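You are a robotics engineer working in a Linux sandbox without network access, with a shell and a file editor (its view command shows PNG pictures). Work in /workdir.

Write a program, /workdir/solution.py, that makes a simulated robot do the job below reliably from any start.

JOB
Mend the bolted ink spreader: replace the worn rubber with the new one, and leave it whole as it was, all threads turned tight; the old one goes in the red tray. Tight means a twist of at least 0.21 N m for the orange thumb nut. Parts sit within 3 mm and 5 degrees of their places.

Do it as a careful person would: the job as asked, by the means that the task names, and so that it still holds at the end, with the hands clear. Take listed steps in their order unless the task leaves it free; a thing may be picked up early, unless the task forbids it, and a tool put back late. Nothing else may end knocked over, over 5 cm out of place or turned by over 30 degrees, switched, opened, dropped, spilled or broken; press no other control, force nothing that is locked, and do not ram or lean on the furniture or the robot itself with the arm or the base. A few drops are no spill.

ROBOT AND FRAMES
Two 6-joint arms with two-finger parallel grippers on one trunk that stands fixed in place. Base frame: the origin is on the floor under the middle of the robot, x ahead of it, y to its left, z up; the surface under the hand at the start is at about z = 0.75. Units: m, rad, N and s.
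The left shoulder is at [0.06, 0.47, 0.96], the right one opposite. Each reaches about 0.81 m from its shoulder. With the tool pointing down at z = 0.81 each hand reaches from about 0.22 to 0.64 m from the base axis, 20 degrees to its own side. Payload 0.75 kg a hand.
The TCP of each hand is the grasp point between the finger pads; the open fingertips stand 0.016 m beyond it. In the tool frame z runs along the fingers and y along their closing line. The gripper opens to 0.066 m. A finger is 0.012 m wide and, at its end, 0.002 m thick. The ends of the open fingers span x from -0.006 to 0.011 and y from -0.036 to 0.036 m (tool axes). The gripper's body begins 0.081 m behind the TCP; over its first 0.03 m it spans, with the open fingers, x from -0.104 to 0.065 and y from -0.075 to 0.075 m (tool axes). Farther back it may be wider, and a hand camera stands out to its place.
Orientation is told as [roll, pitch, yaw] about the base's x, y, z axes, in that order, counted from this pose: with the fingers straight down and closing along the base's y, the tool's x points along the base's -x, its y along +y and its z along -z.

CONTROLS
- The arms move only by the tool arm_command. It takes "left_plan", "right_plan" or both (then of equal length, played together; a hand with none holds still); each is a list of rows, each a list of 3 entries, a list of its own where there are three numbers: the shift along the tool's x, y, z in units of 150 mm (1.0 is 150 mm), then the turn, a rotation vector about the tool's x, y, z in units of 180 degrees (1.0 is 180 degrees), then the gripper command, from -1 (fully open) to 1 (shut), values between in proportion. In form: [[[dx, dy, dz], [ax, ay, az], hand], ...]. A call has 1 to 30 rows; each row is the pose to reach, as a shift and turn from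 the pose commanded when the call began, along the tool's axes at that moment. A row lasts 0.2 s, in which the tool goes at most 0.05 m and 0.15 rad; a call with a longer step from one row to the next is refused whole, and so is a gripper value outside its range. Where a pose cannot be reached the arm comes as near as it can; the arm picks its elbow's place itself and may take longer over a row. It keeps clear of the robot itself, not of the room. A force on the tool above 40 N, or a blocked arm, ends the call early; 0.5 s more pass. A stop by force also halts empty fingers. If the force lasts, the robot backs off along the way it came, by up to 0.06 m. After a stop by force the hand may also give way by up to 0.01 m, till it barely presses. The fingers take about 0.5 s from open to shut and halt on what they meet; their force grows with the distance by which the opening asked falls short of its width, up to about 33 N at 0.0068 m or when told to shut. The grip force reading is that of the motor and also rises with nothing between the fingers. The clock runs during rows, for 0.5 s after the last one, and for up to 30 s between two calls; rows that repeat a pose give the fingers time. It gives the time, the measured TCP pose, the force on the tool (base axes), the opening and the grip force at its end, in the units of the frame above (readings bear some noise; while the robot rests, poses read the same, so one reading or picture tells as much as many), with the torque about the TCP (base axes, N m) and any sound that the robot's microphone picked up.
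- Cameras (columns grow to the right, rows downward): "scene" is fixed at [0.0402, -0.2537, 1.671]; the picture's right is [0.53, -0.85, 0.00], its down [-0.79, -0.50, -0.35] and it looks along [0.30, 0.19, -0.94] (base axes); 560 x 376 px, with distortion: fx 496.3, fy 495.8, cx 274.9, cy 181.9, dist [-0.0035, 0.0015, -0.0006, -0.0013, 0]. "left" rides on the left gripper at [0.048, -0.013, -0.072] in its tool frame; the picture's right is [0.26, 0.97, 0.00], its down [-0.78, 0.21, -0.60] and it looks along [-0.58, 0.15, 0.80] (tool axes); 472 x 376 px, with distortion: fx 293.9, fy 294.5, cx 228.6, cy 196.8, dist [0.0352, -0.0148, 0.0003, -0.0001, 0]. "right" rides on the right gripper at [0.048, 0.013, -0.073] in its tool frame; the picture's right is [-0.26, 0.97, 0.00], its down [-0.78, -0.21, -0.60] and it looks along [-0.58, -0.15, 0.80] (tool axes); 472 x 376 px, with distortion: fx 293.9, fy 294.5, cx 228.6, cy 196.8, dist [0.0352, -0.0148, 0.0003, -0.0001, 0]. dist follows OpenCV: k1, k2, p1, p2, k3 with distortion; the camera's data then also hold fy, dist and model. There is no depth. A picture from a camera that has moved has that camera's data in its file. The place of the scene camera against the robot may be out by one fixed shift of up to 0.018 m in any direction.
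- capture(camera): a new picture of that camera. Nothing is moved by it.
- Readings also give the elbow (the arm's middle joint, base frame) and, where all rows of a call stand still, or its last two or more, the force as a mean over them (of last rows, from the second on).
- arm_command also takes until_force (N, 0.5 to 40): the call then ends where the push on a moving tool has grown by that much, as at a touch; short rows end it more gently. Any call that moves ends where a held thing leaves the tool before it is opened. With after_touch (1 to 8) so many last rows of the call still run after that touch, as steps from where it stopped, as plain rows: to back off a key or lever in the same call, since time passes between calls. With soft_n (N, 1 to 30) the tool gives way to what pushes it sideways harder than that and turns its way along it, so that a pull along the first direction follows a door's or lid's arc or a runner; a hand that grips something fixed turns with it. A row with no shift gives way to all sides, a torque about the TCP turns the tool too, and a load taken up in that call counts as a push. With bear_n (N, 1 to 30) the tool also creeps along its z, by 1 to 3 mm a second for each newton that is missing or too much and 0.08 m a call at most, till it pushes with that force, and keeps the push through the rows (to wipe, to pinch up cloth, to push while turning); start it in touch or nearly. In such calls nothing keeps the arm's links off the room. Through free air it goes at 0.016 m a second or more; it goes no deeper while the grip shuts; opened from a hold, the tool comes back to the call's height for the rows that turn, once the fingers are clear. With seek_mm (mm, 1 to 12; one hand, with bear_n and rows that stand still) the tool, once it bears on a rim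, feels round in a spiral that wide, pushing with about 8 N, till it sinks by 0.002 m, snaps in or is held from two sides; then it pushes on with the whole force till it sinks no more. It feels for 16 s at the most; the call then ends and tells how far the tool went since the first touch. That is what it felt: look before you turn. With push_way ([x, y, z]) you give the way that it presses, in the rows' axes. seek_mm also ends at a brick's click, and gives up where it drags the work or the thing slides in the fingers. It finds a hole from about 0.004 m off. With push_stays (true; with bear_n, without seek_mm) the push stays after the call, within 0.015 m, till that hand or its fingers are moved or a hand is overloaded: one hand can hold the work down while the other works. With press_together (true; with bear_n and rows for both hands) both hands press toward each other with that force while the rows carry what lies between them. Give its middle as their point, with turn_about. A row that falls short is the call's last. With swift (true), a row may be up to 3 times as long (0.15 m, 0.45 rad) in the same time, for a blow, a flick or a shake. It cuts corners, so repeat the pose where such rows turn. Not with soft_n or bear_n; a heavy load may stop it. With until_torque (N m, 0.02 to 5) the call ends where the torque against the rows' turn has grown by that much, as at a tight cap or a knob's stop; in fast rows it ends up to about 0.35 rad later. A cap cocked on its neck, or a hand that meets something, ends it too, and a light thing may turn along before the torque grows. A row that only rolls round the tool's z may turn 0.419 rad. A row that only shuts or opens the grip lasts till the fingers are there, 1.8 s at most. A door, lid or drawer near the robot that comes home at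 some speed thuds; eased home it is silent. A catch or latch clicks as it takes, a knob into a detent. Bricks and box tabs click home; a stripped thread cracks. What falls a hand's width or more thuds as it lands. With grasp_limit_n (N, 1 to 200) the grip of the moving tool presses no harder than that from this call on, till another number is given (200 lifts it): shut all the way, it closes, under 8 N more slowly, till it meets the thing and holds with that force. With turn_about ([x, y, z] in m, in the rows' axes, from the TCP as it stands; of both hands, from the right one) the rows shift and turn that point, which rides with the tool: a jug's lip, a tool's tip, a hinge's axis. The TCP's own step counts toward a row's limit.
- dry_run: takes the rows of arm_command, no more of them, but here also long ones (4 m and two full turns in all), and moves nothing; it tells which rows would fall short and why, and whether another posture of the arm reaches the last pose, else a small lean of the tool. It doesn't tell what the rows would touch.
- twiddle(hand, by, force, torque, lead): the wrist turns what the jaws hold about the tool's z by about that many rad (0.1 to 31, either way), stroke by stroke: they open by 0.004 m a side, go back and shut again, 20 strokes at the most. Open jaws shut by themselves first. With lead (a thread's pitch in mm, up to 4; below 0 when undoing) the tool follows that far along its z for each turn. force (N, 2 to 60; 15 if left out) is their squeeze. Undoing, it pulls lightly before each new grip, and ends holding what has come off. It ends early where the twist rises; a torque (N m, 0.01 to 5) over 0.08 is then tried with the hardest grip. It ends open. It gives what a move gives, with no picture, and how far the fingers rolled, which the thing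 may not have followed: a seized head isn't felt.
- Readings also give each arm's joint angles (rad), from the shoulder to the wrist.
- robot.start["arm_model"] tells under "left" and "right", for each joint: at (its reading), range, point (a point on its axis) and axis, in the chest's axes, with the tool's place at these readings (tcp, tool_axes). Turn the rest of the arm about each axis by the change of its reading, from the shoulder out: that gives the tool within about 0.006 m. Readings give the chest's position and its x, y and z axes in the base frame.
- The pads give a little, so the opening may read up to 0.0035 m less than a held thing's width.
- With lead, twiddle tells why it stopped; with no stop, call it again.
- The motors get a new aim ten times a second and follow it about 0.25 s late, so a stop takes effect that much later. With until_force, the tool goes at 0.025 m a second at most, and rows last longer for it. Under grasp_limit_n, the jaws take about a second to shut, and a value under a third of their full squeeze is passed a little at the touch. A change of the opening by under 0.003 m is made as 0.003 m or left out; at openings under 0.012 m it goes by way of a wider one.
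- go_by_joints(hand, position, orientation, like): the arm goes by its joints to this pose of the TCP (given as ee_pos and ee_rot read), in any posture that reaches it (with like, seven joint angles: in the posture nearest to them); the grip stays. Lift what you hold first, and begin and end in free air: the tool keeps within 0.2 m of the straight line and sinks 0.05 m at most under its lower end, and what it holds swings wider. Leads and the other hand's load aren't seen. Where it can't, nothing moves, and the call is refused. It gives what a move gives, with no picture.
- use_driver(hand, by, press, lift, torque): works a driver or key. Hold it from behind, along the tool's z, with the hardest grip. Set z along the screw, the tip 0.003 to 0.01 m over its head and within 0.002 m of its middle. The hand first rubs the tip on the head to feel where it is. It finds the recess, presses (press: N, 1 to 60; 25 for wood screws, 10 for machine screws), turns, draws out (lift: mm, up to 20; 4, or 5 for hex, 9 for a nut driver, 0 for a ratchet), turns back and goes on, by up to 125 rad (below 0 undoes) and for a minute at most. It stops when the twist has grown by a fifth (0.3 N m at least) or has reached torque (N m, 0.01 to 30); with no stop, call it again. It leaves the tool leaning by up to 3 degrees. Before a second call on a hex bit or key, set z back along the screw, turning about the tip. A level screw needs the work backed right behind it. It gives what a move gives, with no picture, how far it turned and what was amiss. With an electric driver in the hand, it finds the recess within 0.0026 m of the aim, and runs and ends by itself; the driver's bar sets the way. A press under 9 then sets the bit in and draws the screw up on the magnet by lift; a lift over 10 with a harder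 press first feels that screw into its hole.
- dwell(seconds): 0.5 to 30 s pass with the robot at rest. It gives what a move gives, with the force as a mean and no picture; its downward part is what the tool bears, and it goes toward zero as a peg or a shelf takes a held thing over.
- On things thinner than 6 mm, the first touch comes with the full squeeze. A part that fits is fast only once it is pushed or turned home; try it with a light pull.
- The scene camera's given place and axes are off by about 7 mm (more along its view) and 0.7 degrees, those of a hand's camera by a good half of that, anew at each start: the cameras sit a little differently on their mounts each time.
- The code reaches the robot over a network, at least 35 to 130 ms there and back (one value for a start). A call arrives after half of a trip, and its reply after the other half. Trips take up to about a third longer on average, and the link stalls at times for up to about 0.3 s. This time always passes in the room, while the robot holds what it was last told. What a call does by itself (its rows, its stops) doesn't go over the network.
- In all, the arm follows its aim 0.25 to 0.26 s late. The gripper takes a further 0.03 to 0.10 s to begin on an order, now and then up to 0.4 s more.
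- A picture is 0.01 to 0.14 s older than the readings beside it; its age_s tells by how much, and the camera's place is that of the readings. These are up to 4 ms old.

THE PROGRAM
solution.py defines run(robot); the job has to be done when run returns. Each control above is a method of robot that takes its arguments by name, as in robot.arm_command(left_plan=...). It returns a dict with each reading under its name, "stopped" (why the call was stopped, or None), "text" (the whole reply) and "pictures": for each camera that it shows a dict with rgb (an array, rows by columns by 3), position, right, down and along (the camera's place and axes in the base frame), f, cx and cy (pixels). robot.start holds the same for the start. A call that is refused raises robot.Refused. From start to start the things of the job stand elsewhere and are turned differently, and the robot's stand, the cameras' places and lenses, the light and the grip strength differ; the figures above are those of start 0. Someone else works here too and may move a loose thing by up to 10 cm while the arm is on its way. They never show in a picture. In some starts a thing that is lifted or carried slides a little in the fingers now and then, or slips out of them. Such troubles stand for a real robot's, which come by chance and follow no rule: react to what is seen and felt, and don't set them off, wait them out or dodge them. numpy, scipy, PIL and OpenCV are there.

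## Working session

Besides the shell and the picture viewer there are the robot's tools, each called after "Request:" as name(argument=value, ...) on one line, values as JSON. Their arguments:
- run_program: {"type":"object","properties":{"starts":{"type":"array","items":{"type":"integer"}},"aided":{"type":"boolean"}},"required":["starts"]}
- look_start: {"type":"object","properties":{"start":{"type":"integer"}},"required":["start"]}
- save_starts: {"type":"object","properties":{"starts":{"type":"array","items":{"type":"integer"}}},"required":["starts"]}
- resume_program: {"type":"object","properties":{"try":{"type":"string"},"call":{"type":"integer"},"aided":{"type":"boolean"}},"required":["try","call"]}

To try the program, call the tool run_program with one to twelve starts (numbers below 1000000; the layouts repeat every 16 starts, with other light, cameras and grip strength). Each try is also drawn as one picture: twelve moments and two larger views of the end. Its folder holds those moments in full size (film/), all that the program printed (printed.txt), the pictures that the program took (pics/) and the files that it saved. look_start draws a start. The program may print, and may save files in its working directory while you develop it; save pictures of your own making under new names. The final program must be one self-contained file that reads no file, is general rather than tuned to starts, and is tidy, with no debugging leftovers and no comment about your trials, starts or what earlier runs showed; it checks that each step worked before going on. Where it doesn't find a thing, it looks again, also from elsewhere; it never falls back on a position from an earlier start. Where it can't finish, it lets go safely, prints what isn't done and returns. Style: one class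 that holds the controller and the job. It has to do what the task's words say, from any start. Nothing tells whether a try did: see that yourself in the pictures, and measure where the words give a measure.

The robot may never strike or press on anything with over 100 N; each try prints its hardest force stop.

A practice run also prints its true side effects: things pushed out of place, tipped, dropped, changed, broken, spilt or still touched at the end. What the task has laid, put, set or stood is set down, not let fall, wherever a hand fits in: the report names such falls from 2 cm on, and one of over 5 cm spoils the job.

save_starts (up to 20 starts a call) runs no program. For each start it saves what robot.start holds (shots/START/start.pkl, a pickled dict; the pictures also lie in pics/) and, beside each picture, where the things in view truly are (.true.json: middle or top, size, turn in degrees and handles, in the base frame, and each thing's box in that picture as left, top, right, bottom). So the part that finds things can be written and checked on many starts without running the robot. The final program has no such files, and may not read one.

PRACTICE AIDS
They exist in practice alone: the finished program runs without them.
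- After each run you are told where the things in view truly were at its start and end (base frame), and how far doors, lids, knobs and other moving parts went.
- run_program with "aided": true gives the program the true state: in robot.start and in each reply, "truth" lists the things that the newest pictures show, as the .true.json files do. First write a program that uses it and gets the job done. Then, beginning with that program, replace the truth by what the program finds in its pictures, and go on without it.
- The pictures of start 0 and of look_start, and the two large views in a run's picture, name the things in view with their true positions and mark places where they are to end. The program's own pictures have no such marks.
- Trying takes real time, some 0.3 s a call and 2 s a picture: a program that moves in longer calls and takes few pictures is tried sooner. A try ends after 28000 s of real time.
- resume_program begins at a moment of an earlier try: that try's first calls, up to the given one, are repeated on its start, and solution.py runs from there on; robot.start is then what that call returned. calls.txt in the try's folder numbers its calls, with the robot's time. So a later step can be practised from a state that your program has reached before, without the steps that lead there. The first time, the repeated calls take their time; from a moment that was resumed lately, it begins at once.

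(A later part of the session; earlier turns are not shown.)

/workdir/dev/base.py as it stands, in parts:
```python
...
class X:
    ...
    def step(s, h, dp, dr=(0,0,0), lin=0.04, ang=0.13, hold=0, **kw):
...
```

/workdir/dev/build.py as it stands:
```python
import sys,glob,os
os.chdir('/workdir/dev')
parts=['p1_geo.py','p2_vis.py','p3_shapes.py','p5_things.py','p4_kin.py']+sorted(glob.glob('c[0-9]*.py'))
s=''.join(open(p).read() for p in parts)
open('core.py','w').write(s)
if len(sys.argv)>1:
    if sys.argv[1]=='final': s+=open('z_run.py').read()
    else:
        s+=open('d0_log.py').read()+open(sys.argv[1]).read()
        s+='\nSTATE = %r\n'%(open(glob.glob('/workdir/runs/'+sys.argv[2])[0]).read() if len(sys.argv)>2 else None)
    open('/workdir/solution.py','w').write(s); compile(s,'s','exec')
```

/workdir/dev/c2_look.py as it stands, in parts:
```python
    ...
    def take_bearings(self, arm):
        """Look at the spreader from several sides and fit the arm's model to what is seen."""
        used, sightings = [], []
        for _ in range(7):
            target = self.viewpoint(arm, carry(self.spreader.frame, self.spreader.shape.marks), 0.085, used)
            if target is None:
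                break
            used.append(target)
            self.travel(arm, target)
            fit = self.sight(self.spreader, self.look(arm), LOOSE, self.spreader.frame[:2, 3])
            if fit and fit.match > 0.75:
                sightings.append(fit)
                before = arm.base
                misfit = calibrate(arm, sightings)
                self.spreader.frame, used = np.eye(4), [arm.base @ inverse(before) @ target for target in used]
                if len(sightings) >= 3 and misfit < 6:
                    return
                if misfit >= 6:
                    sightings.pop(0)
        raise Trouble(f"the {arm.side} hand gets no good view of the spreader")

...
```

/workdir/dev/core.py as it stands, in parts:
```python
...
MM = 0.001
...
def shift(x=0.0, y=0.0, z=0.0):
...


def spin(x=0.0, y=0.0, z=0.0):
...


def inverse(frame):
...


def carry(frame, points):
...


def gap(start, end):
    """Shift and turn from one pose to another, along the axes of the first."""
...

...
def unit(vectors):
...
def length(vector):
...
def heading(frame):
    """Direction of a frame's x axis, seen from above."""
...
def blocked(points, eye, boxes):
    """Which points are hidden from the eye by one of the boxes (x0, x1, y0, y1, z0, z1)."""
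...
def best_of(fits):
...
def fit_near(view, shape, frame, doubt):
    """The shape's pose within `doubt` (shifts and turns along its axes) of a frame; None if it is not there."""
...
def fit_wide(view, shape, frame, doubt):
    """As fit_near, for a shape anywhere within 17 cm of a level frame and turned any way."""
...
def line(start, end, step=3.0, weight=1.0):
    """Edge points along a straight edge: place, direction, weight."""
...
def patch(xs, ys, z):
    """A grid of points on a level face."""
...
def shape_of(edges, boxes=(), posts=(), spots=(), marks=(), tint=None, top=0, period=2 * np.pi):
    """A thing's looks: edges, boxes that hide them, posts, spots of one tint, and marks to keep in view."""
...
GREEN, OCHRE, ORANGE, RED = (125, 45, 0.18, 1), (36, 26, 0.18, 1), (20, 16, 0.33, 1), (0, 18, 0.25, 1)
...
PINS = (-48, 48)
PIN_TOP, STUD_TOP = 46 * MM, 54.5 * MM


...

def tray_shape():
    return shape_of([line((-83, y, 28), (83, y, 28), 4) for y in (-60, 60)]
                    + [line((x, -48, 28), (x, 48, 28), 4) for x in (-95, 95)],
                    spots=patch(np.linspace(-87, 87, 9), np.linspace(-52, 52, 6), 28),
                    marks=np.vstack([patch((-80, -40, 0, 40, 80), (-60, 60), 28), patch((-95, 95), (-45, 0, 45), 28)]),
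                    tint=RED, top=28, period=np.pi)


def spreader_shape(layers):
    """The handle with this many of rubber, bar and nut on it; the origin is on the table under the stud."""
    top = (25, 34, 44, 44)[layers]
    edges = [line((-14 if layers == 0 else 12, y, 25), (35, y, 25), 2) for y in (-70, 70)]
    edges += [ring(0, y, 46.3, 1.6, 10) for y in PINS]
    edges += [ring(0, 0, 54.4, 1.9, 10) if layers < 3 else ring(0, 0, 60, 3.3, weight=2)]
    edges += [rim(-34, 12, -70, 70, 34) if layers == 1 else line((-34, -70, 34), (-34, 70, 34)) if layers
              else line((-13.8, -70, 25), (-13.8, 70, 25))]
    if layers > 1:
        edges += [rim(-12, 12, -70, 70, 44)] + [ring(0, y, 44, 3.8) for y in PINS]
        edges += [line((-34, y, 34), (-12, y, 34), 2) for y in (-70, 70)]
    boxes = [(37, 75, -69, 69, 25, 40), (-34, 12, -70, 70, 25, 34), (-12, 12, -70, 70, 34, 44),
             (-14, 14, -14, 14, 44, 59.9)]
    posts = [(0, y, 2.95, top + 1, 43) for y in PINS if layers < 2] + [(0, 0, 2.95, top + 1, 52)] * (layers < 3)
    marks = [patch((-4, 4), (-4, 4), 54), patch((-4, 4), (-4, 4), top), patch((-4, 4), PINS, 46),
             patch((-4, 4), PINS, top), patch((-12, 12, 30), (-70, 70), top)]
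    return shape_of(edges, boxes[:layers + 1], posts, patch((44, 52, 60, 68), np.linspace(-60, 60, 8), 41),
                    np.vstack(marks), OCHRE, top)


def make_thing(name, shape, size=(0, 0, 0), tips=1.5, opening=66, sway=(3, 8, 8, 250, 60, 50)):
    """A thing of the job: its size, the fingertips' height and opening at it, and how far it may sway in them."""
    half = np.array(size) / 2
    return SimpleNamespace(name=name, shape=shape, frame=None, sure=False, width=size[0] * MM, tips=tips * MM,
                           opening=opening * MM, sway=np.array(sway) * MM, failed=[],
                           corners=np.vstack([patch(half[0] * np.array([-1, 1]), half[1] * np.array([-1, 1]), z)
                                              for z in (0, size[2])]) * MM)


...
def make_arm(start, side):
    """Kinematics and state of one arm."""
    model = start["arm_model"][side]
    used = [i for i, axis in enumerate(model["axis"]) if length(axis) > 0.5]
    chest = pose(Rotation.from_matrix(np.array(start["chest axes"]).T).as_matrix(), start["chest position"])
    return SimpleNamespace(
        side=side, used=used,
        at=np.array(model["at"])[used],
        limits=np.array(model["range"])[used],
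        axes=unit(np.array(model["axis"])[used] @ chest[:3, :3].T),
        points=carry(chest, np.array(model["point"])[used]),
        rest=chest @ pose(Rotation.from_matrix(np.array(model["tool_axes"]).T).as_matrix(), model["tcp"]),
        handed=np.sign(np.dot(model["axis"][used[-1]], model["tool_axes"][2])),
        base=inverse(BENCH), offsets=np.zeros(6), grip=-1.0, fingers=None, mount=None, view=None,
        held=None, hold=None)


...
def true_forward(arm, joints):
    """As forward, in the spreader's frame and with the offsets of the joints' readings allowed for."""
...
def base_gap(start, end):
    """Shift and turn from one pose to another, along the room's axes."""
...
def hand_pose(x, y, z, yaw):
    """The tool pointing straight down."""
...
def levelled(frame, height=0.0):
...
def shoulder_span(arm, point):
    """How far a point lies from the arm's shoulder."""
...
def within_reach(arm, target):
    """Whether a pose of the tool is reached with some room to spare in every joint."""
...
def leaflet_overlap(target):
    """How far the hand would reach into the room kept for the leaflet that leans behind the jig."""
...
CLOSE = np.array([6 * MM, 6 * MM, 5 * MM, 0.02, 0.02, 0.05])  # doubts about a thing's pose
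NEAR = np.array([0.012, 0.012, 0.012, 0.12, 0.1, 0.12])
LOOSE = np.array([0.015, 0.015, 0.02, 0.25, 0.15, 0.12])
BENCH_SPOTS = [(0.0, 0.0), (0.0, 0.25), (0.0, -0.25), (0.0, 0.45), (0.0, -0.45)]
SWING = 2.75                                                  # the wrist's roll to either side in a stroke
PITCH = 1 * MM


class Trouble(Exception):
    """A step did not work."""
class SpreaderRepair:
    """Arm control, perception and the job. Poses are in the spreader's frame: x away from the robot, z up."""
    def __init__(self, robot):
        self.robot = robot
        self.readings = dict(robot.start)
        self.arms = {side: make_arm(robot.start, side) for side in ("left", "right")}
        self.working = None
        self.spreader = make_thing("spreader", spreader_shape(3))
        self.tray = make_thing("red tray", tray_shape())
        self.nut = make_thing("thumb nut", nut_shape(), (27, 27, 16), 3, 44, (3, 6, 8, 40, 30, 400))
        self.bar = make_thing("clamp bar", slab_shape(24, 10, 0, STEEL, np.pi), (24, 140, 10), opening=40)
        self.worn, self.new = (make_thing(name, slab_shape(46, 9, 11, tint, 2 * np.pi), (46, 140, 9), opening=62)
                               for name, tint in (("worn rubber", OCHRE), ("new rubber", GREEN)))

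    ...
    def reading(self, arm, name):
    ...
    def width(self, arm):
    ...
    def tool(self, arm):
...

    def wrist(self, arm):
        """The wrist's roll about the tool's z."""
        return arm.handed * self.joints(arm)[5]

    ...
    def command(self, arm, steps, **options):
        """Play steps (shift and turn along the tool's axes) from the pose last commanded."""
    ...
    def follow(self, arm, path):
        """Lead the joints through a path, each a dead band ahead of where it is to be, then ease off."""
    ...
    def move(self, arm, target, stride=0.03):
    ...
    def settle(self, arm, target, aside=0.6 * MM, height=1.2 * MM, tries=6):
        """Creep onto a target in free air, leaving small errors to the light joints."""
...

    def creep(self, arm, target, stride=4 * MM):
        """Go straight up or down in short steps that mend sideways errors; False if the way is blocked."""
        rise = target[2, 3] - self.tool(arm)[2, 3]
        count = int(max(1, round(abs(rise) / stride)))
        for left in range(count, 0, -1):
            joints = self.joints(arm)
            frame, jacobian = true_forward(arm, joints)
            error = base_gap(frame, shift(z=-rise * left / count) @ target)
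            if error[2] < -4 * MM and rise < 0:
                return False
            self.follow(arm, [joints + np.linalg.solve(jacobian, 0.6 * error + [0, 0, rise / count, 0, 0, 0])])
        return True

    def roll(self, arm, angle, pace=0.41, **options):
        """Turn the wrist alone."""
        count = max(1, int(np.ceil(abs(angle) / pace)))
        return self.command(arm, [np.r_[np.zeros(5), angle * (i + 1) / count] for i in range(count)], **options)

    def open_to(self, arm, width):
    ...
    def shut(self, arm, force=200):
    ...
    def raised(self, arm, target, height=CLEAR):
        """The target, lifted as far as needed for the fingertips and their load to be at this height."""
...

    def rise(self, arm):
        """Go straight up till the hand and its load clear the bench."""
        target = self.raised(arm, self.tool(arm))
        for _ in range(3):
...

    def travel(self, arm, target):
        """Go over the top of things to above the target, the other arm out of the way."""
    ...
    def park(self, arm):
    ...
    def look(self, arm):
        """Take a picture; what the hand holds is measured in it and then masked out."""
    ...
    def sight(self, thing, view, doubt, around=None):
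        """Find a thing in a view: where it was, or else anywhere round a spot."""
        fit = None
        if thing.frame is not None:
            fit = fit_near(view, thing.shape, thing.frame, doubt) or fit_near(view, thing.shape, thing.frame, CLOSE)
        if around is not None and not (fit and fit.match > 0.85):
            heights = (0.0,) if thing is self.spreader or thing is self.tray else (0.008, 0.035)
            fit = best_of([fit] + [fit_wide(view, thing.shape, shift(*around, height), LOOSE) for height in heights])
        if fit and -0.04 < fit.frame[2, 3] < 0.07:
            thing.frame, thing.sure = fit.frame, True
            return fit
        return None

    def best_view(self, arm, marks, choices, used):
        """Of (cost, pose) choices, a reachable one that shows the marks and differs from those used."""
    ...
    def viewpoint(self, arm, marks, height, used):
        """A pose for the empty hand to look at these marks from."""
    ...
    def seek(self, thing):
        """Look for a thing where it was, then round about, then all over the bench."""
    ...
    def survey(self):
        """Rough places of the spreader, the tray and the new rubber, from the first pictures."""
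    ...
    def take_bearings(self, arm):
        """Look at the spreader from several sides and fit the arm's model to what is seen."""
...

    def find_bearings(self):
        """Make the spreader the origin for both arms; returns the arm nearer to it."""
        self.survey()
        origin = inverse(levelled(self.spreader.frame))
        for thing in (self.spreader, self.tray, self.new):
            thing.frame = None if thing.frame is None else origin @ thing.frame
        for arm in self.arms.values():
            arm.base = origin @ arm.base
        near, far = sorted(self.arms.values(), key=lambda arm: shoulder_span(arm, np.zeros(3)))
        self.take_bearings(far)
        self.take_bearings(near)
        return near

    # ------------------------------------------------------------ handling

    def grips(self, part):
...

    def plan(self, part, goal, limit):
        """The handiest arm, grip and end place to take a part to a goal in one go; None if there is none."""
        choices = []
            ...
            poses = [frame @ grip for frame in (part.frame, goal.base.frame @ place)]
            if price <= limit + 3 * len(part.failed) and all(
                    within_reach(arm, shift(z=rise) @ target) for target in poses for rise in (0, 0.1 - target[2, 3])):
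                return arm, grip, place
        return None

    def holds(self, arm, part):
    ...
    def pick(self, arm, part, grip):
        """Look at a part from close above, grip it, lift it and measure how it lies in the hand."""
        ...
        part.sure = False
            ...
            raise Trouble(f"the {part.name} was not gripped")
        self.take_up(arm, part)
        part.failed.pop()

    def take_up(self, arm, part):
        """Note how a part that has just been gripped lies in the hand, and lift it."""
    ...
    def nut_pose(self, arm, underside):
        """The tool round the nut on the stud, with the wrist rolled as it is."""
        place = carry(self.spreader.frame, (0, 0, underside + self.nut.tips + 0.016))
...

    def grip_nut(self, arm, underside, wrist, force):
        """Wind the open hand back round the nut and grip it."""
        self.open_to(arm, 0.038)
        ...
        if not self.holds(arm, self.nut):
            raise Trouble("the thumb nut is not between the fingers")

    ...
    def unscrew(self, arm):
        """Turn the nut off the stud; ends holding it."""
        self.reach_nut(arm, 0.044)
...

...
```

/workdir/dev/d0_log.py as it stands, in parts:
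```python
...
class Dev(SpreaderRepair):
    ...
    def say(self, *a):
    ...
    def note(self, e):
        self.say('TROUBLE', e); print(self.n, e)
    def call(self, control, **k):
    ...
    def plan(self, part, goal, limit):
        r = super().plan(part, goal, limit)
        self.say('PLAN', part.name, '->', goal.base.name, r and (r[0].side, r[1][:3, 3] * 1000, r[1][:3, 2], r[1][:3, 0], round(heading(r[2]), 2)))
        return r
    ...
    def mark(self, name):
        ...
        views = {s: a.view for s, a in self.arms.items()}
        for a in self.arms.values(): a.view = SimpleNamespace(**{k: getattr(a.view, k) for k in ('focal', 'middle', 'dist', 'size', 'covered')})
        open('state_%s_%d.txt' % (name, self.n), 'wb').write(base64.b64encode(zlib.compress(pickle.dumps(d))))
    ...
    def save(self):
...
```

View /workdir/v/a.png

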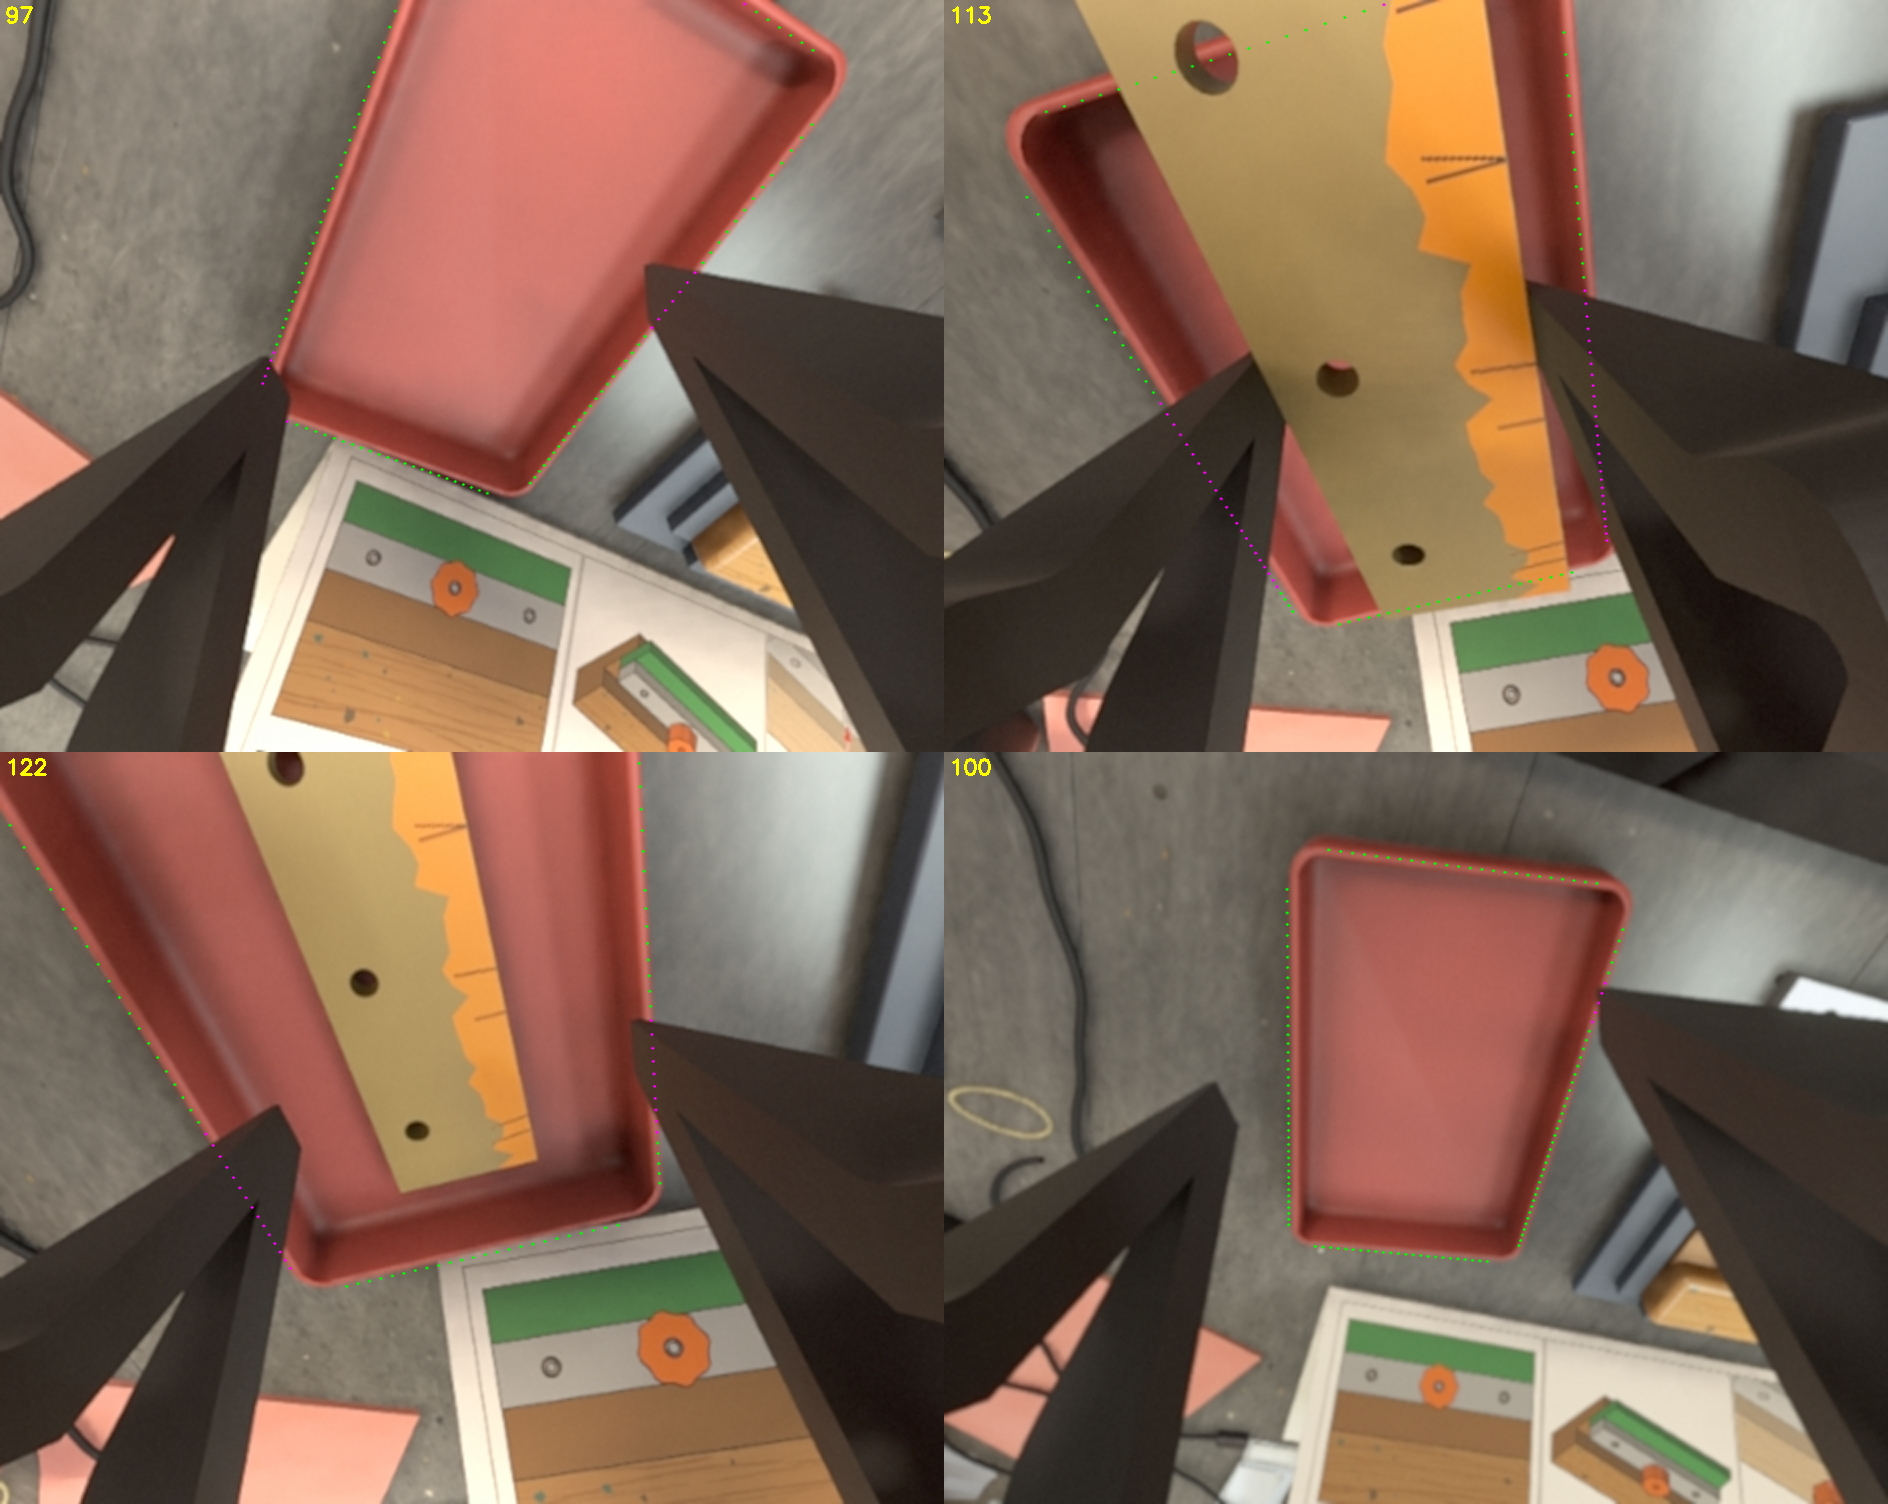

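```bash
cd /workdir/dev && python3 - <<'EOF'
p=open('p5_things.py').read()
a=p.index('def tray_shape'); b=p.index('def spreader_shape')
p=p[:a]+'''def tray_shape():
    return shape_of([line((-81, y, 25), (81, y, 25), 4) for y in (-60, 60)]
                    + [line((x, -46, 25), (x, 46, 25), 4) for x in (-95, 95)],
                    spots=patch(np.linspace(-87, 87, 9), np.linspace(-52, 52, 6), 25),
                    marks=np.vstack([patch((-80, -40, 0, 40, 80), (-60, 60), 25), patch((-95, 95), (-45, 0, 45), 25)]),
                    tint=RED, top=25, period=np.pi)


'''+p[b:]
p=p.replace('''PIN_TOP, STUD_TOP = 46 * MM, 54.5 * MM
''','''STUD_TOP = 54.5 * MM
NUT_HOME, NUT_FREE = 44 * MM, 49.3 * MM  # the nut's underside when screwed down, and when it only stands on the stud
''')
p=p.replace('''sway=np.array(sway) * MM, failed=[],''','''sway=np.array(sway) * MM, failed=[], rest=None,''')
p+='''

def make_goal(base, places, leeway, limit=np.inf):
    """Places on a base where a part may end, the leeway (mm and mrad) and the dearest grip allowed."""
    return SimpleNamespace(base=base, places=places, leeway=np.array(leeway) * MM, limit=limit)


def turns_of(place, count):
    """The places in which a part of this symmetry lies alike."""
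    return [place @ spin(z=2 * np.pi * i / count) for i in range(count)]
'''
open('p5_things.py','w').write(p)
k=open('p4_kin.py').read()
k=k.replace("held=None, hold=None)","held=None, hold=None, goal=None, misses=0)")
open('p4_kin.py','w').write(k)

c=open('c1_arm.py').read()
a=c.index('    def creep'); b=c.index('    def roll')
c=c[:a]+'''    def creep(self, arm, target, way):
        """Go along a way to the target in short steps that mend sideways errors; stops where it is blocked."""
        count = int(max(1, round(length(way) / (3.5 * MM))))
        for left in range(count, 0, -1):
            joints = self.joints(arm)
            frame, jacobian = true_forward(arm, joints)
            error = base_gap(frame, shift(*-way * left / count) @ target)
            if error[2] < -5.5 * MM:
                return
            self.follow(arm, [joints + np.linalg.solve(jacobian, 0.6 * error + np.r_[way / count, 0, 0, 0])])

'''+c[b:]
c=c.replace('''    def rise(self, arm):
        """Go straight up till the hand and its load clear the bench."""
''','''    def draw_off(self, arm):
        """If the held part is on the posts, draw it up off them.

        The hand bears a little away from the robot: a handle dragged up that way falls back into its jig.
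        """
        x, y, z = (inverse(self.spreader.frame) @ self.tool(arm) @ arm.hold)[:3, 3]
        if abs(x + 5 * MM) < 0.012 and abs(y) < 8 * MM and z < STUD_TOP:
            way = self.spreader.frame[:3, 2] * (STUD_TOP + 2 * MM - z)
            self.creep(arm, shift(*way) @ shift(x=1 * MM) @ self.tool(arm), way)

    def rise(self, arm):
        """Go straight up till the hand and its load clear the bench."""
        if arm.held:
            self.draw_off(arm)
''')
c=c.replace('''BENCH_SPOTS =''','''LEVEL = np.array([1, 1, 4 * MM, 0.02, 0.02, 1])
SEATED = np.array([3 * MM, 3 * MM, 2.5 * MM, 0.03, 0.035, 0.04])
BENCH_SPOTS =''')
c=c.replace('''PITCH = 1 * MM
''','''PITCH = 1 * MM
SNUG, TIGHT = 0.1, 0.4                                        # torque readings, N m; they include the wrist's friction
''')
c=c.replace('''        self.working = None
''','''        self.main = self.working = None
''')
c=c.replace('''    def wrist(self, arm):''','''    def twist(self, arm):
        """The torque against tightening."""
        return float(self.reading(arm, "torque")[2])

    def wrist(self, arm):''')
open('c1_arm.py','w').write(c)

l=open('c2_look.py').read()
l=l.replace('''        fit = None
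        if thing.frame is not None:
            fit = fit_near(view, thing.shape, thing.frame, doubt) or fit_near(view, thing.shape, thing.frame, CLOSE)
''','''        fit, most = None, LEVEL if thing is self.tray else np.inf
        if thing.frame is not None:
            fit = (fit_near(view, thing.shape, thing.frame, np.minimum(doubt, most))
                   or doubt is not CLOSE and fit_near(view, thing.shape, thing.frame, CLOSE))
''')
l=l.replace('''            fit = best_of([fit] + [fit_wide(view, thing.shape, shift(*around, height), LOOSE) for height in heights])
        if fit and -0.04 < fit.frame[2, 3] < 0.07:
            thing.frame, thing.sure = fit.frame, True
''','''            fit = best_of([fit] + [fit_wide(view, thing.shape, shift(*around, height), np.minimum(LOOSE, most))
                                   for height in heights])
        if fit and -0.04 < fit.frame[2, 3] < 0.07:
            thing.frame, thing.sure = levelled(fit.frame) if thing is self.tray else fit.frame, True
''')
a=l.index('    def find_bearings')
l=l[:a]+'''    def find_bearings(self):
        """Make the spreader the origin for both arms; the one nearer to it does most of the work."""
        if self.spreader.frame is None:
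            self.survey()
        origin = inverse(levelled(self.spreader.frame))
        for thing in (self.spreader, self.tray, self.new):
            if thing.frame is not None:
                thing.frame = origin @ (levelled(thing.frame) if thing is self.tray else thing.frame)
        for arm in self.arms.values():
            arm.base = origin @ arm.base
        self.main, helper = sorted(self.arms.values(), key=lambda arm: shoulder_span(arm, np.zeros(3)))
        self.take_bearings(helper)
        self.take_bearings(self.main)
        self.set_out()
'''
open('c2_look.py','w').write(l)

h=open('c3_hand.py').read()
h=h.replace('''"""The handiest arm, grip and end place to take a part to a goal in one go; None if there is none."""''','''"""The handiest arm and grip to take a part to a goal in one go; None if there is none."""''')
h=h.replace('''    def plan(self, part, goal, limit):''','''    def plan(self, part, goal):''').replace("price <= limit +","price <= goal.limit +")
h=h.replace('''                return arm, grip, place
''','''                return arm, grip
''')
a=h.index('        self.take_up(arm, part)\n'); 
h=h[:a]+'''        self.take(arm, part)
        self.rise(arm)
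        self.check_hold(arm)
        part.failed.pop()

    def take(self, arm, part):
        """Note how a part that has just been gripped lies in the hand."""
        arm.held, arm.hold, arm.misses = part, inverse(self.tool(arm)) @ part.frame, 0
        arm.hold[1, 3] = 0.0

    def check_hold(self, arm):
        view = self.look(arm)
        if not (self.holds(arm, arm.held) and view.held):
            raise Trouble(f"the {arm.held.name} is not well in the hand")
        return view

    def handiest(self, arm, goal):
        """The place of a goal that the hand reaches best, as it holds the part."""
        def cost(place):
            target = goal.base.frame @ place @ inverse(arm.hold)
            return (10 * (not within_reach(arm, target)) + 100 * leaflet_overlap(target)
                    + 0.1 * length(gap(self.tool(arm), target)[3:]))

        return min(goal.places, key=cost)

    def face_goal(self, arm, base, place):
        """Bring the held part beside its place on a base, and measure both in one picture."""
        used = []
        for attempt in range(4):
            over = self.raised(arm, base.frame @ place @ inverse(arm.hold))
            if base.shape is None:
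                self.travel(arm, over)
                self.check_hold(arm)
                return
            choices = [(10 * length((x, y, z)), shift(x, y, z) @ over) for z in (0, 0.03, 0.06)
                       for x in np.arange(-4, 5) * 0.015 for y in np.arange(-3, 4) * 0.02]
            target = self.best_view(arm, carry(base.frame, base.shape.marks), choices, used)
            if target is None:
                break
            used.append(target)
            self.travel(arm, target)
            expected, view = base.frame[:2, 3], self.check_hold(arm)
            if base is self.spreader:
                seen = self.sight(base, view, NEAR if attempt else CLOSE)
            else:
                seen = self.sight(base, view, NEAR, expected if attempt else None)
            if seen and length(base.frame[:2, 3] - expected) < 0.02:
                return
        base.sure = base is self.spreader
        raise Trouble(f"the {base.name} is not seen")

    def lay(self, arm, frame):
        """Set the held part down at a frame."""
        target = frame @ inverse(arm.hold)
        self.travel(arm, target)
        self.move(arm, shift(z=0.012) @ target, 0.015)
        self.settle(arm, shift(z=0.012) @ target, 2 * MM, 2 * MM, tries=2)
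        self.move(arm, shift(z=-1.5 * MM) @ target, 4 * MM)

    def thread_on(self, arm, frame):
        """Lower the held part over the posts to a frame."""
        target, upward = frame @ inverse(arm.hold), frame[:3, 2]
        rise = STUD_TOP + 3.5 * MM - frame[2, 3]
        above = shift(*upward * rise) @ target
        self.move(arm, shift(z=6 * MM) @ above, 0.015)
        self.move(arm, above, 0.015)
        self.settle(arm, above, 0.5 * MM, tries=8)
        self.creep(arm, shift(z=-1.5 * MM) @ target, -upward * (rise + 1.5 * MM))
        if self.tool(arm)[2, 3] - target[2, 3] > 3 * MM:
            raise Trouble(f"the {arm.held.name} does not go over the posts")

    def let_go(self, arm):
        part = arm.held
        part.frame = self.tool(arm) @ arm.hold
        self.open_to(arm, part.opening)
        self.rise(arm)

    def put(self, arm, goal):
        """Put the held part at a goal and see where it has come to lie."""
        part, place = arm.held, self.handiest(arm, goal)
        self.face_goal(arm, goal.base, place)
        lower = self.thread_on if goal.base is self.spreader else self.lay
        lower(arm, goal.base.frame @ place)
        self.let_go(arm)
        self.sight(part, self.look(arm), NEAR)

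    def lies_at(self, part, goal):
        """Whether a part lies at a goal; it is looked for first if that is in doubt."""
        for thing in (part, goal.base):
            if not thing.sure:
                self.seek(thing)
        return any(np.all(np.abs(gap(goal.base.frame @ place, part.frame)) < goal.leeway) for place in goal.places)

    def bring(self, part, goal):
        """Take a part to a goal, by way of its resting place if no hand reaches both ends."""
        for _ in range(4):
            arm = self.working
            if not arm.held:
                if self.lies_at(part, goal):
                    return
                leg, found = goal, self.plan(part, goal)
                if not found:
                    leg, found = part.rest, self.plan(part, part.rest)
                if not found:
                    raise Trouble(f"the {part.name} is out of reach")
                arm, grip = found
                arm.goal = leg
                self.pick(arm, part, grip)
            self.put(arm, arm.goal if arm.misses < 3 else part.rest)
        if not self.lies_at(part, goal):
            raise Trouble(f"the {part.name} does not stay in its place")

    def recover(self, arm):
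        """After a mishap: open the hand unless it still has its load, and lift it clear."""
        part = arm.held
        if part and self.holds(arm, part):
            arm.misses += 1
        elif part:
            part.frame = levelled(self.tool(arm) @ arm.hold, 0.01)
            self.open_to(arm, 0.04)
        else:
            self.open_to(arm, min(0.066, max(0.04, self.width(arm) + 0.012)))
        self.rise(arm)
'''
open('c3_hand.py','w').write(h)
EOF
cat > c4_job.py <<'EOF'

    # ------------------------------------------------------------ the nut

    def nut_pose(self, arm, underside):
        """The tool round the nut on the stud, with the wrist rolled as it is."""
        height = self.spreader.frame[2, 3] + underside + self.nut.tips + 0.016
        return hand_pose(*self.nut.frame[:2, 3], height, heading(self.tool(arm)) + np.pi)

    def see_nut(self, arm):
        """Look at the nut on the stud from close above; returns the height of its underside."""
        self.open_to(arm, self.nut.opening)
        self.travel(arm, shift(z=0.025) @ self.nut_pose(arm, NUT_HOME))
        self.nut.sure = False
        if not (self.sight(self.nut, self.look(arm), NEAR) and self.lies_at(self.nut, self.nut_seat)):
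            raise Trouble("the thumb nut is not seen on the stud")
        return self.nut.frame[2, 3] - self.spreader.frame[2, 3]

    def grip_nut(self, arm, underside, wrist, force):
        """Wind the open hand back round the nut and grip it."""
        self.nut.sure = False
        self.open_to(arm, 0.04)
        self.roll(arm, wrist - self.wrist(arm))
        target = self.nut_pose(arm, underside)
        if length(gap(self.tool(arm), target)[:3]) > 6 * MM:
            self.move(arm, target, 7 * MM)
        self.settle(arm, target, 1.0 * MM, 1.5 * MM, tries=4)
        self.shut(arm, force)
        if not self.holds(arm, self.nut):
            raise Trouble("the thumb nut is not between the fingers")

    def nut_comes_off(self, arm):
        """Lift the gripped nut a little; if the spreader comes up with it, put it down again."""
        start, spreader = self.tool(arm), self.spreader.frame
        self.nut.frame = start @ inverse(hand_pose(0, 0, self.nut.tips + 0.016, np.pi / 2))
        self.take(arm, self.nut)
        self.draw_off(arm)
        seen = self.sight(self.spreader, self.check_hold(arm), NEAR)
        free = not seen or seen.frame[2, 3] - spreader[2, 3] < 3 * MM
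        self.spreader.frame = spreader
        if not free:
            self.creep(arm, start, start[:3, 3] - self.tool(arm)[:3, 3])
        return free

    def unscrew(self, arm):
        """Turn the nut off the stud; ends holding it."""
        underside = self.see_nut(arm)
        for stroke in range(12):
            self.grip_nut(arm, min(underside, NUT_FREE), SWING, 15 if stroke else 200)
            self.roll(arm, -2 * SWING)
            underside += PITCH * SWING / np.pi
            if underside > NUT_FREE + 0.3 * PITCH and self.nut_comes_off(arm):
                return
        raise Trouble("the thumb nut does not come off")

    def run_down(self, arm):
        """Turn the nut down with a light grip till it is snug, slowly toward the end."""
        underside = self.see_nut(arm)
        for stroke in range(10):
            self.grip_nut(arm, max(underside, NUT_HOME), -SWING, 15)
            if not stroke:
                self.move(arm, shift(z=-1.5 * MM) @ self.tool(arm))
            pace = 0.41 if underside > NUT_HOME + 2 * PITCH else 0.2
            if self.roll(arm, 2 * SWING, pace, until_torque=SNUG) or self.twist(arm) > SNUG:
                return
            underside -= PITCH * SWING / np.pi
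        raise Trouble("the thumb nut does not take its thread")

    def tighten(self, arm):
        """Turn the snug nut on in small steps, with the full grip, till it reads tight."""
        if self.see_nut(arm) > NUT_HOME + 1.8 * MM:
            raise Trouble("the thumb nut binds before it is down")
        self.grip_nut(arm, NUT_HOME, min(self.wrist(arm), 0.5), 200)
        twists = [0.0]
        for _ in range(28):
            self.roll(arm, 0.07 if twists[-1] < 0.75 * TIGHT else 0.035)
            twists.append(self.twist(arm))
            if np.mean(twists[-2:]) > TIGHT:
                return
        raise Trouble("the thumb nut does not get tight")

    def take_nut_off(self):
        if not self.working.held and self.lies_at(self.nut, self.nut_seat):
            self.spreader.shape, self.main.goal = spreader_shape(2), self.nut.rest
            self.unscrew(self.main)
        self.bring(self.nut, self.nut.rest)

    def put_nut_on(self):
        self.bring(self.nut, self.nut_seat)
        self.run_down(self.working)
        self.tighten(self.working)
        self.see_nut(self.working)

    # ------------------------------------------------------------ the handle

    def reseat(self, arm):
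        """Slide the handle, which has ridden up on the jig's blocks, back till it drops between them."""
        frame, middle = self.spreader.frame, np.array([0.031, 0, 0.013])
        grips = [frame @ hand_pose(0.056, y, 0.047, yaw) for y in (0, 0.04, -0.04) for yaw in (np.pi / 2, -np.pi / 2)]
        grip = next((grip for grip in grips if within_reach(arm, grip)), None)
        if grip is None:
            raise Trouble("the handle is out of reach")
        self.open_to(arm, 0.052)
        self.travel(arm, grip)
        self.settle(arm, self.raised(arm, grip), 1 * MM, 3 * MM)
        self.move(arm, grip, 7 * MM)
        self.shut(arm, 10)
        off = (carry(frame, middle) - middle) * [1, 1, 0]
        back = shift(*middle - 1.5 * MM * unit(off)) @ spin(z=-heading(frame)) @ shift(*-middle - off)
        self.move(arm, back @ grip, 1.5 * MM)
        self.open_to(arm, 0.052)
        self.rise(arm)

    def inspect(self, layers):
        """See that the spreader, with this many parts on it, sits in its jig."""
        arm, used, self.spreader.shape = self.main, [], spreader_shape(layers)
        for _ in range(4):
            target = self.viewpoint(arm, carry(self.spreader.frame, self.spreader.shape.marks), 0.085, used)
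            if target is None:
                break
            used.append(target)
            self.travel(arm, target)
            if self.sight(self.spreader, self.look(arm), NEAR):
                if np.all(np.abs(gap(np.eye(4), self.spreader.frame)) < SEATED):
                    return
                if len(used) > 1:
                    self.reseat(arm)
        raise Trouble("the spreader is not seen sitting in its jig")

    # ------------------------------------------------------------ the whole

    def set_out(self):
        """Where the parts are, where they are to go, and where they rest meanwhile, in front of the jig."""
        side = 1 if self.main.side == "left" else -1
        bench = SimpleNamespace(name="bench", shape=None, frame=np.eye(4), sure=True)
        self.nut.rest = make_goal(bench, turns_of(shift(-0.1, 0.075 * side), 8), (20, 20, 6, 200, 200, 500))
        self.bar.rest = make_goal(bench, turns_of(shift(-0.1, -0.025 * side), 2), (15, 15, 6, 100, 150, 200))
        self.worn.rest = self.new.rest = make_goal(self.bar, turns_of(shift(z=0.01), 2), np.zeros(6))
        self.in_tray = make_goal(self.tray, turns_of(shift(z=0.004) @ spin(z=np.pi / 2), 2), (33, 22, 6, 70, 120, 500))
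        self.rubber_seat = make_goal(self.spreader, [shift(-0.011, 0, 0.025)], (2.5, 2.5, 2.5, 30, 60, 35), 2.5)
        self.bar_seat = make_goal(self.spreader, turns_of(shift(z=0.034), 2), (2.5, 2.5, 2.5, 30, 80, 35))
        self.nut_seat = make_goal(self.spreader, turns_of(shift(z=NUT_FREE), 8), (3, 3, 8, 100, 100, 500))
        self.worn.frame, self.bar.frame = self.rubber_seat.places[0], self.bar_seat.places[0]
        self.nut.frame = shift(z=NUT_HOME)
        self.worn.sure = self.bar.sure = self.nut.sure = True

    def steps(self):
        return [("find the spreader", self.find_bearings),
                ("take the thumb nut off", self.take_nut_off),
                ("check the spreader", lambda: self.inspect(2)),
                ("take the clamp bar off", lambda: self.bring(self.bar, self.bar.rest)),
                ("check the spreader", lambda: self.inspect(1)),
                ("lay the worn rubber in the red tray", lambda: self.bring(self.worn, self.in_tray)),
                ("check the bare handle", lambda: self.inspect(0)),
                ("put the new rubber on", lambda: self.bring(self.new, self.rubber_seat)),
                ("check the spreader", lambda: self.inspect(1)),
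                ("put the clamp bar on", lambda: self.bring(self.bar, self.bar_seat)),
                ("check the spreader", lambda: self.inspect(2)),
                ("screw the thumb nut on tight", self.put_nut_on),
                ("check the whole spreader", lambda: self.inspect(3))]

    def persist(self, step):
        """Do a step, beginning it anew after each mishap; returns whether it got done."""
        for attempt in range(8):
            try:
                if attempt and self.working:
                    self.recover(self.working)
                step()
                return True
            except (Trouble, self.robot.Refused) as error:
                self.note(error)
        return False

    def note(self, error):
        print("Mishap:", error)

    def stand_back(self):
        """Set down what is still held and take the hand away."""
        arm = self.working
        if arm is None:
            return
        if arm.held:
            goal = arm.held.rest
            self.lay(arm, goal.base.frame @ self.handiest(arm, goal))
            self.let_go(arm)
        self.open_to(arm, max(0.04, self.width(arm)))
        self.park(arm)

    def mend(self):
        steps = self.steps()
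        while steps and self.persist(steps[0][1]):
            steps.pop(0)
        self.persist(self.stand_back)
        if steps:
            print("Not done:", "; ".join(words for words, _ in steps))
        else:
            print("The spreader is mended and the worn rubber lies in the red tray.")
EOF
cat > z_run.py <<'EOF'


def run(robot):
    SpreaderRepair(robot).mend()
EOF
cat > e20.py <<'EOF'
def experiment(x):
    x.mend()
EOF
python3 - <<'EOF'
d=open('/workdir/dev/d0_log.py').read()
d=d.replace('''    def plan(self, part, goal, limit):
        r = super().plan(part, goal, limit)''','''    def persist(self, step):
        r = super().persist(step); self.k = getattr(self, 'k', 0) + 1
        self.mark('s%02d' % self.k); self.save(); return r
    def steps(self):
        return super().steps()[getattr(self, 'k', 0):]
    def plan(self, part, goal):
        r = super().plan(part, goal)''').replace(", round(heading(r[2]), 2)))","))")
d=d.replace("self.say('TROUBLE', e); print(self.n, e)","self.say('TROUBLE', e); print(self.n, str(e)[:150])")
d=d.replace("for a in self.arms.values(): a.view = SimpleNamespace","for a in self.arms.values(): a.view = a.view and SimpleNamespace")
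open('/workdir/dev/d0_log.py','w').write(d)
EOF
python3 build.py e20.py && python3 -m pyflakes core.py 2>/dev/null | head; awk 'length>120' core.py; wc core.py
```

```text
 1272  7599 62615 core.py
```

```bash
cd /workdir/dev && python3 - <<'EOF'
h=open('c3_hand.py').read()
a=h.index('    def recover')
h=h[:a]+'''    def recover(self, arm):
        """After a mishap: lift the hand clear; open it if it is empty, set down a load that keeps failing."""
        self.command(arm, [np.zeros(6)] * 3)
        if arm.held and self.width(arm) > 6 * MM:
            arm.misses += 1
            if arm.misses >= 3:
                self.set_down(arm)
        else:
            if arm.held:
                arm.held.frame = levelled(self.tool(arm) @ arm.hold, 0.01)
            self.open_to(arm, min(0.066, max(0.04, self.width(arm) + 0.012)))
        self.rise(arm)
'''
h=h.replace("            self.put(arm, arm.goal if arm.misses < 3 else part.rest)\n","            self.put(arm, arm.goal)\n")
h=h.replace('''    def put(self, arm, goal):''','''    def set_down(self, arm):
        """Lay the held part at its resting place, by feel alone."""
        rest = arm.held.rest
        self.lay(arm, rest.base.frame @ self.handiest(arm, rest))
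        self.let_go(arm)

    def put(self, arm, goal):''')
open('c3_hand.py','w').write(h)
j=open('c4_job.py').read()
j=j.replace('''            goal = arm.held.rest
            self.lay(arm, goal.base.frame @ self.handiest(arm, goal))
            self.let_go(arm)
''','''            self.set_down(arm)
''')
j=j.replace('''        underside = self.see_nut(arm)
        for stroke in range(12):''','''        underside = max(NUT_HOME, self.see_nut(arm) - 1.5 * MM)
        for stroke in range(12):''').replace("NUT_FREE + 0.3 * PITCH","NUT_FREE + 0.5 * PITCH")
j=j.replace('''            self.creep(arm, start, start[:3, 3] - self.tool(arm)[:3, 3])
''','''            self.creep(arm, start, start[:3, 3] - self.tool(arm)[:3, 3])
            self.open_to(arm, 0.04)
''')
j=j.replace('''        return [("find the spreader", self.find_bearings),''','''        return [("look over the bench", self.survey),
                ("find the spreader", self.find_bearings),''')
open('c4_job.py','w').write(j)
l=open('c2_look.py').read()
l=l.replace('''        if self.spreader.frame is None:
            self.seek(self.spreader)

    def take_bearings''','''        self.spreader.sure = self.spreader.frame is not None

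    def take_bearings''')
l=l.replace('''        if self.spreader.frame is None:
            self.survey()
''','''        if not self.spreader.sure:
            self.seek(self.spreader)
''')
l=l.replace('''        raise Trouble(f"the {arm.side} hand gets no good''','''        self.spreader.sure = False
        raise Trouble(f"the {arm.side} hand gets no good''')
open('c2_look.py','w').write(l)
EOF
python3 build.py e20.py
```

```text
(no output)
```

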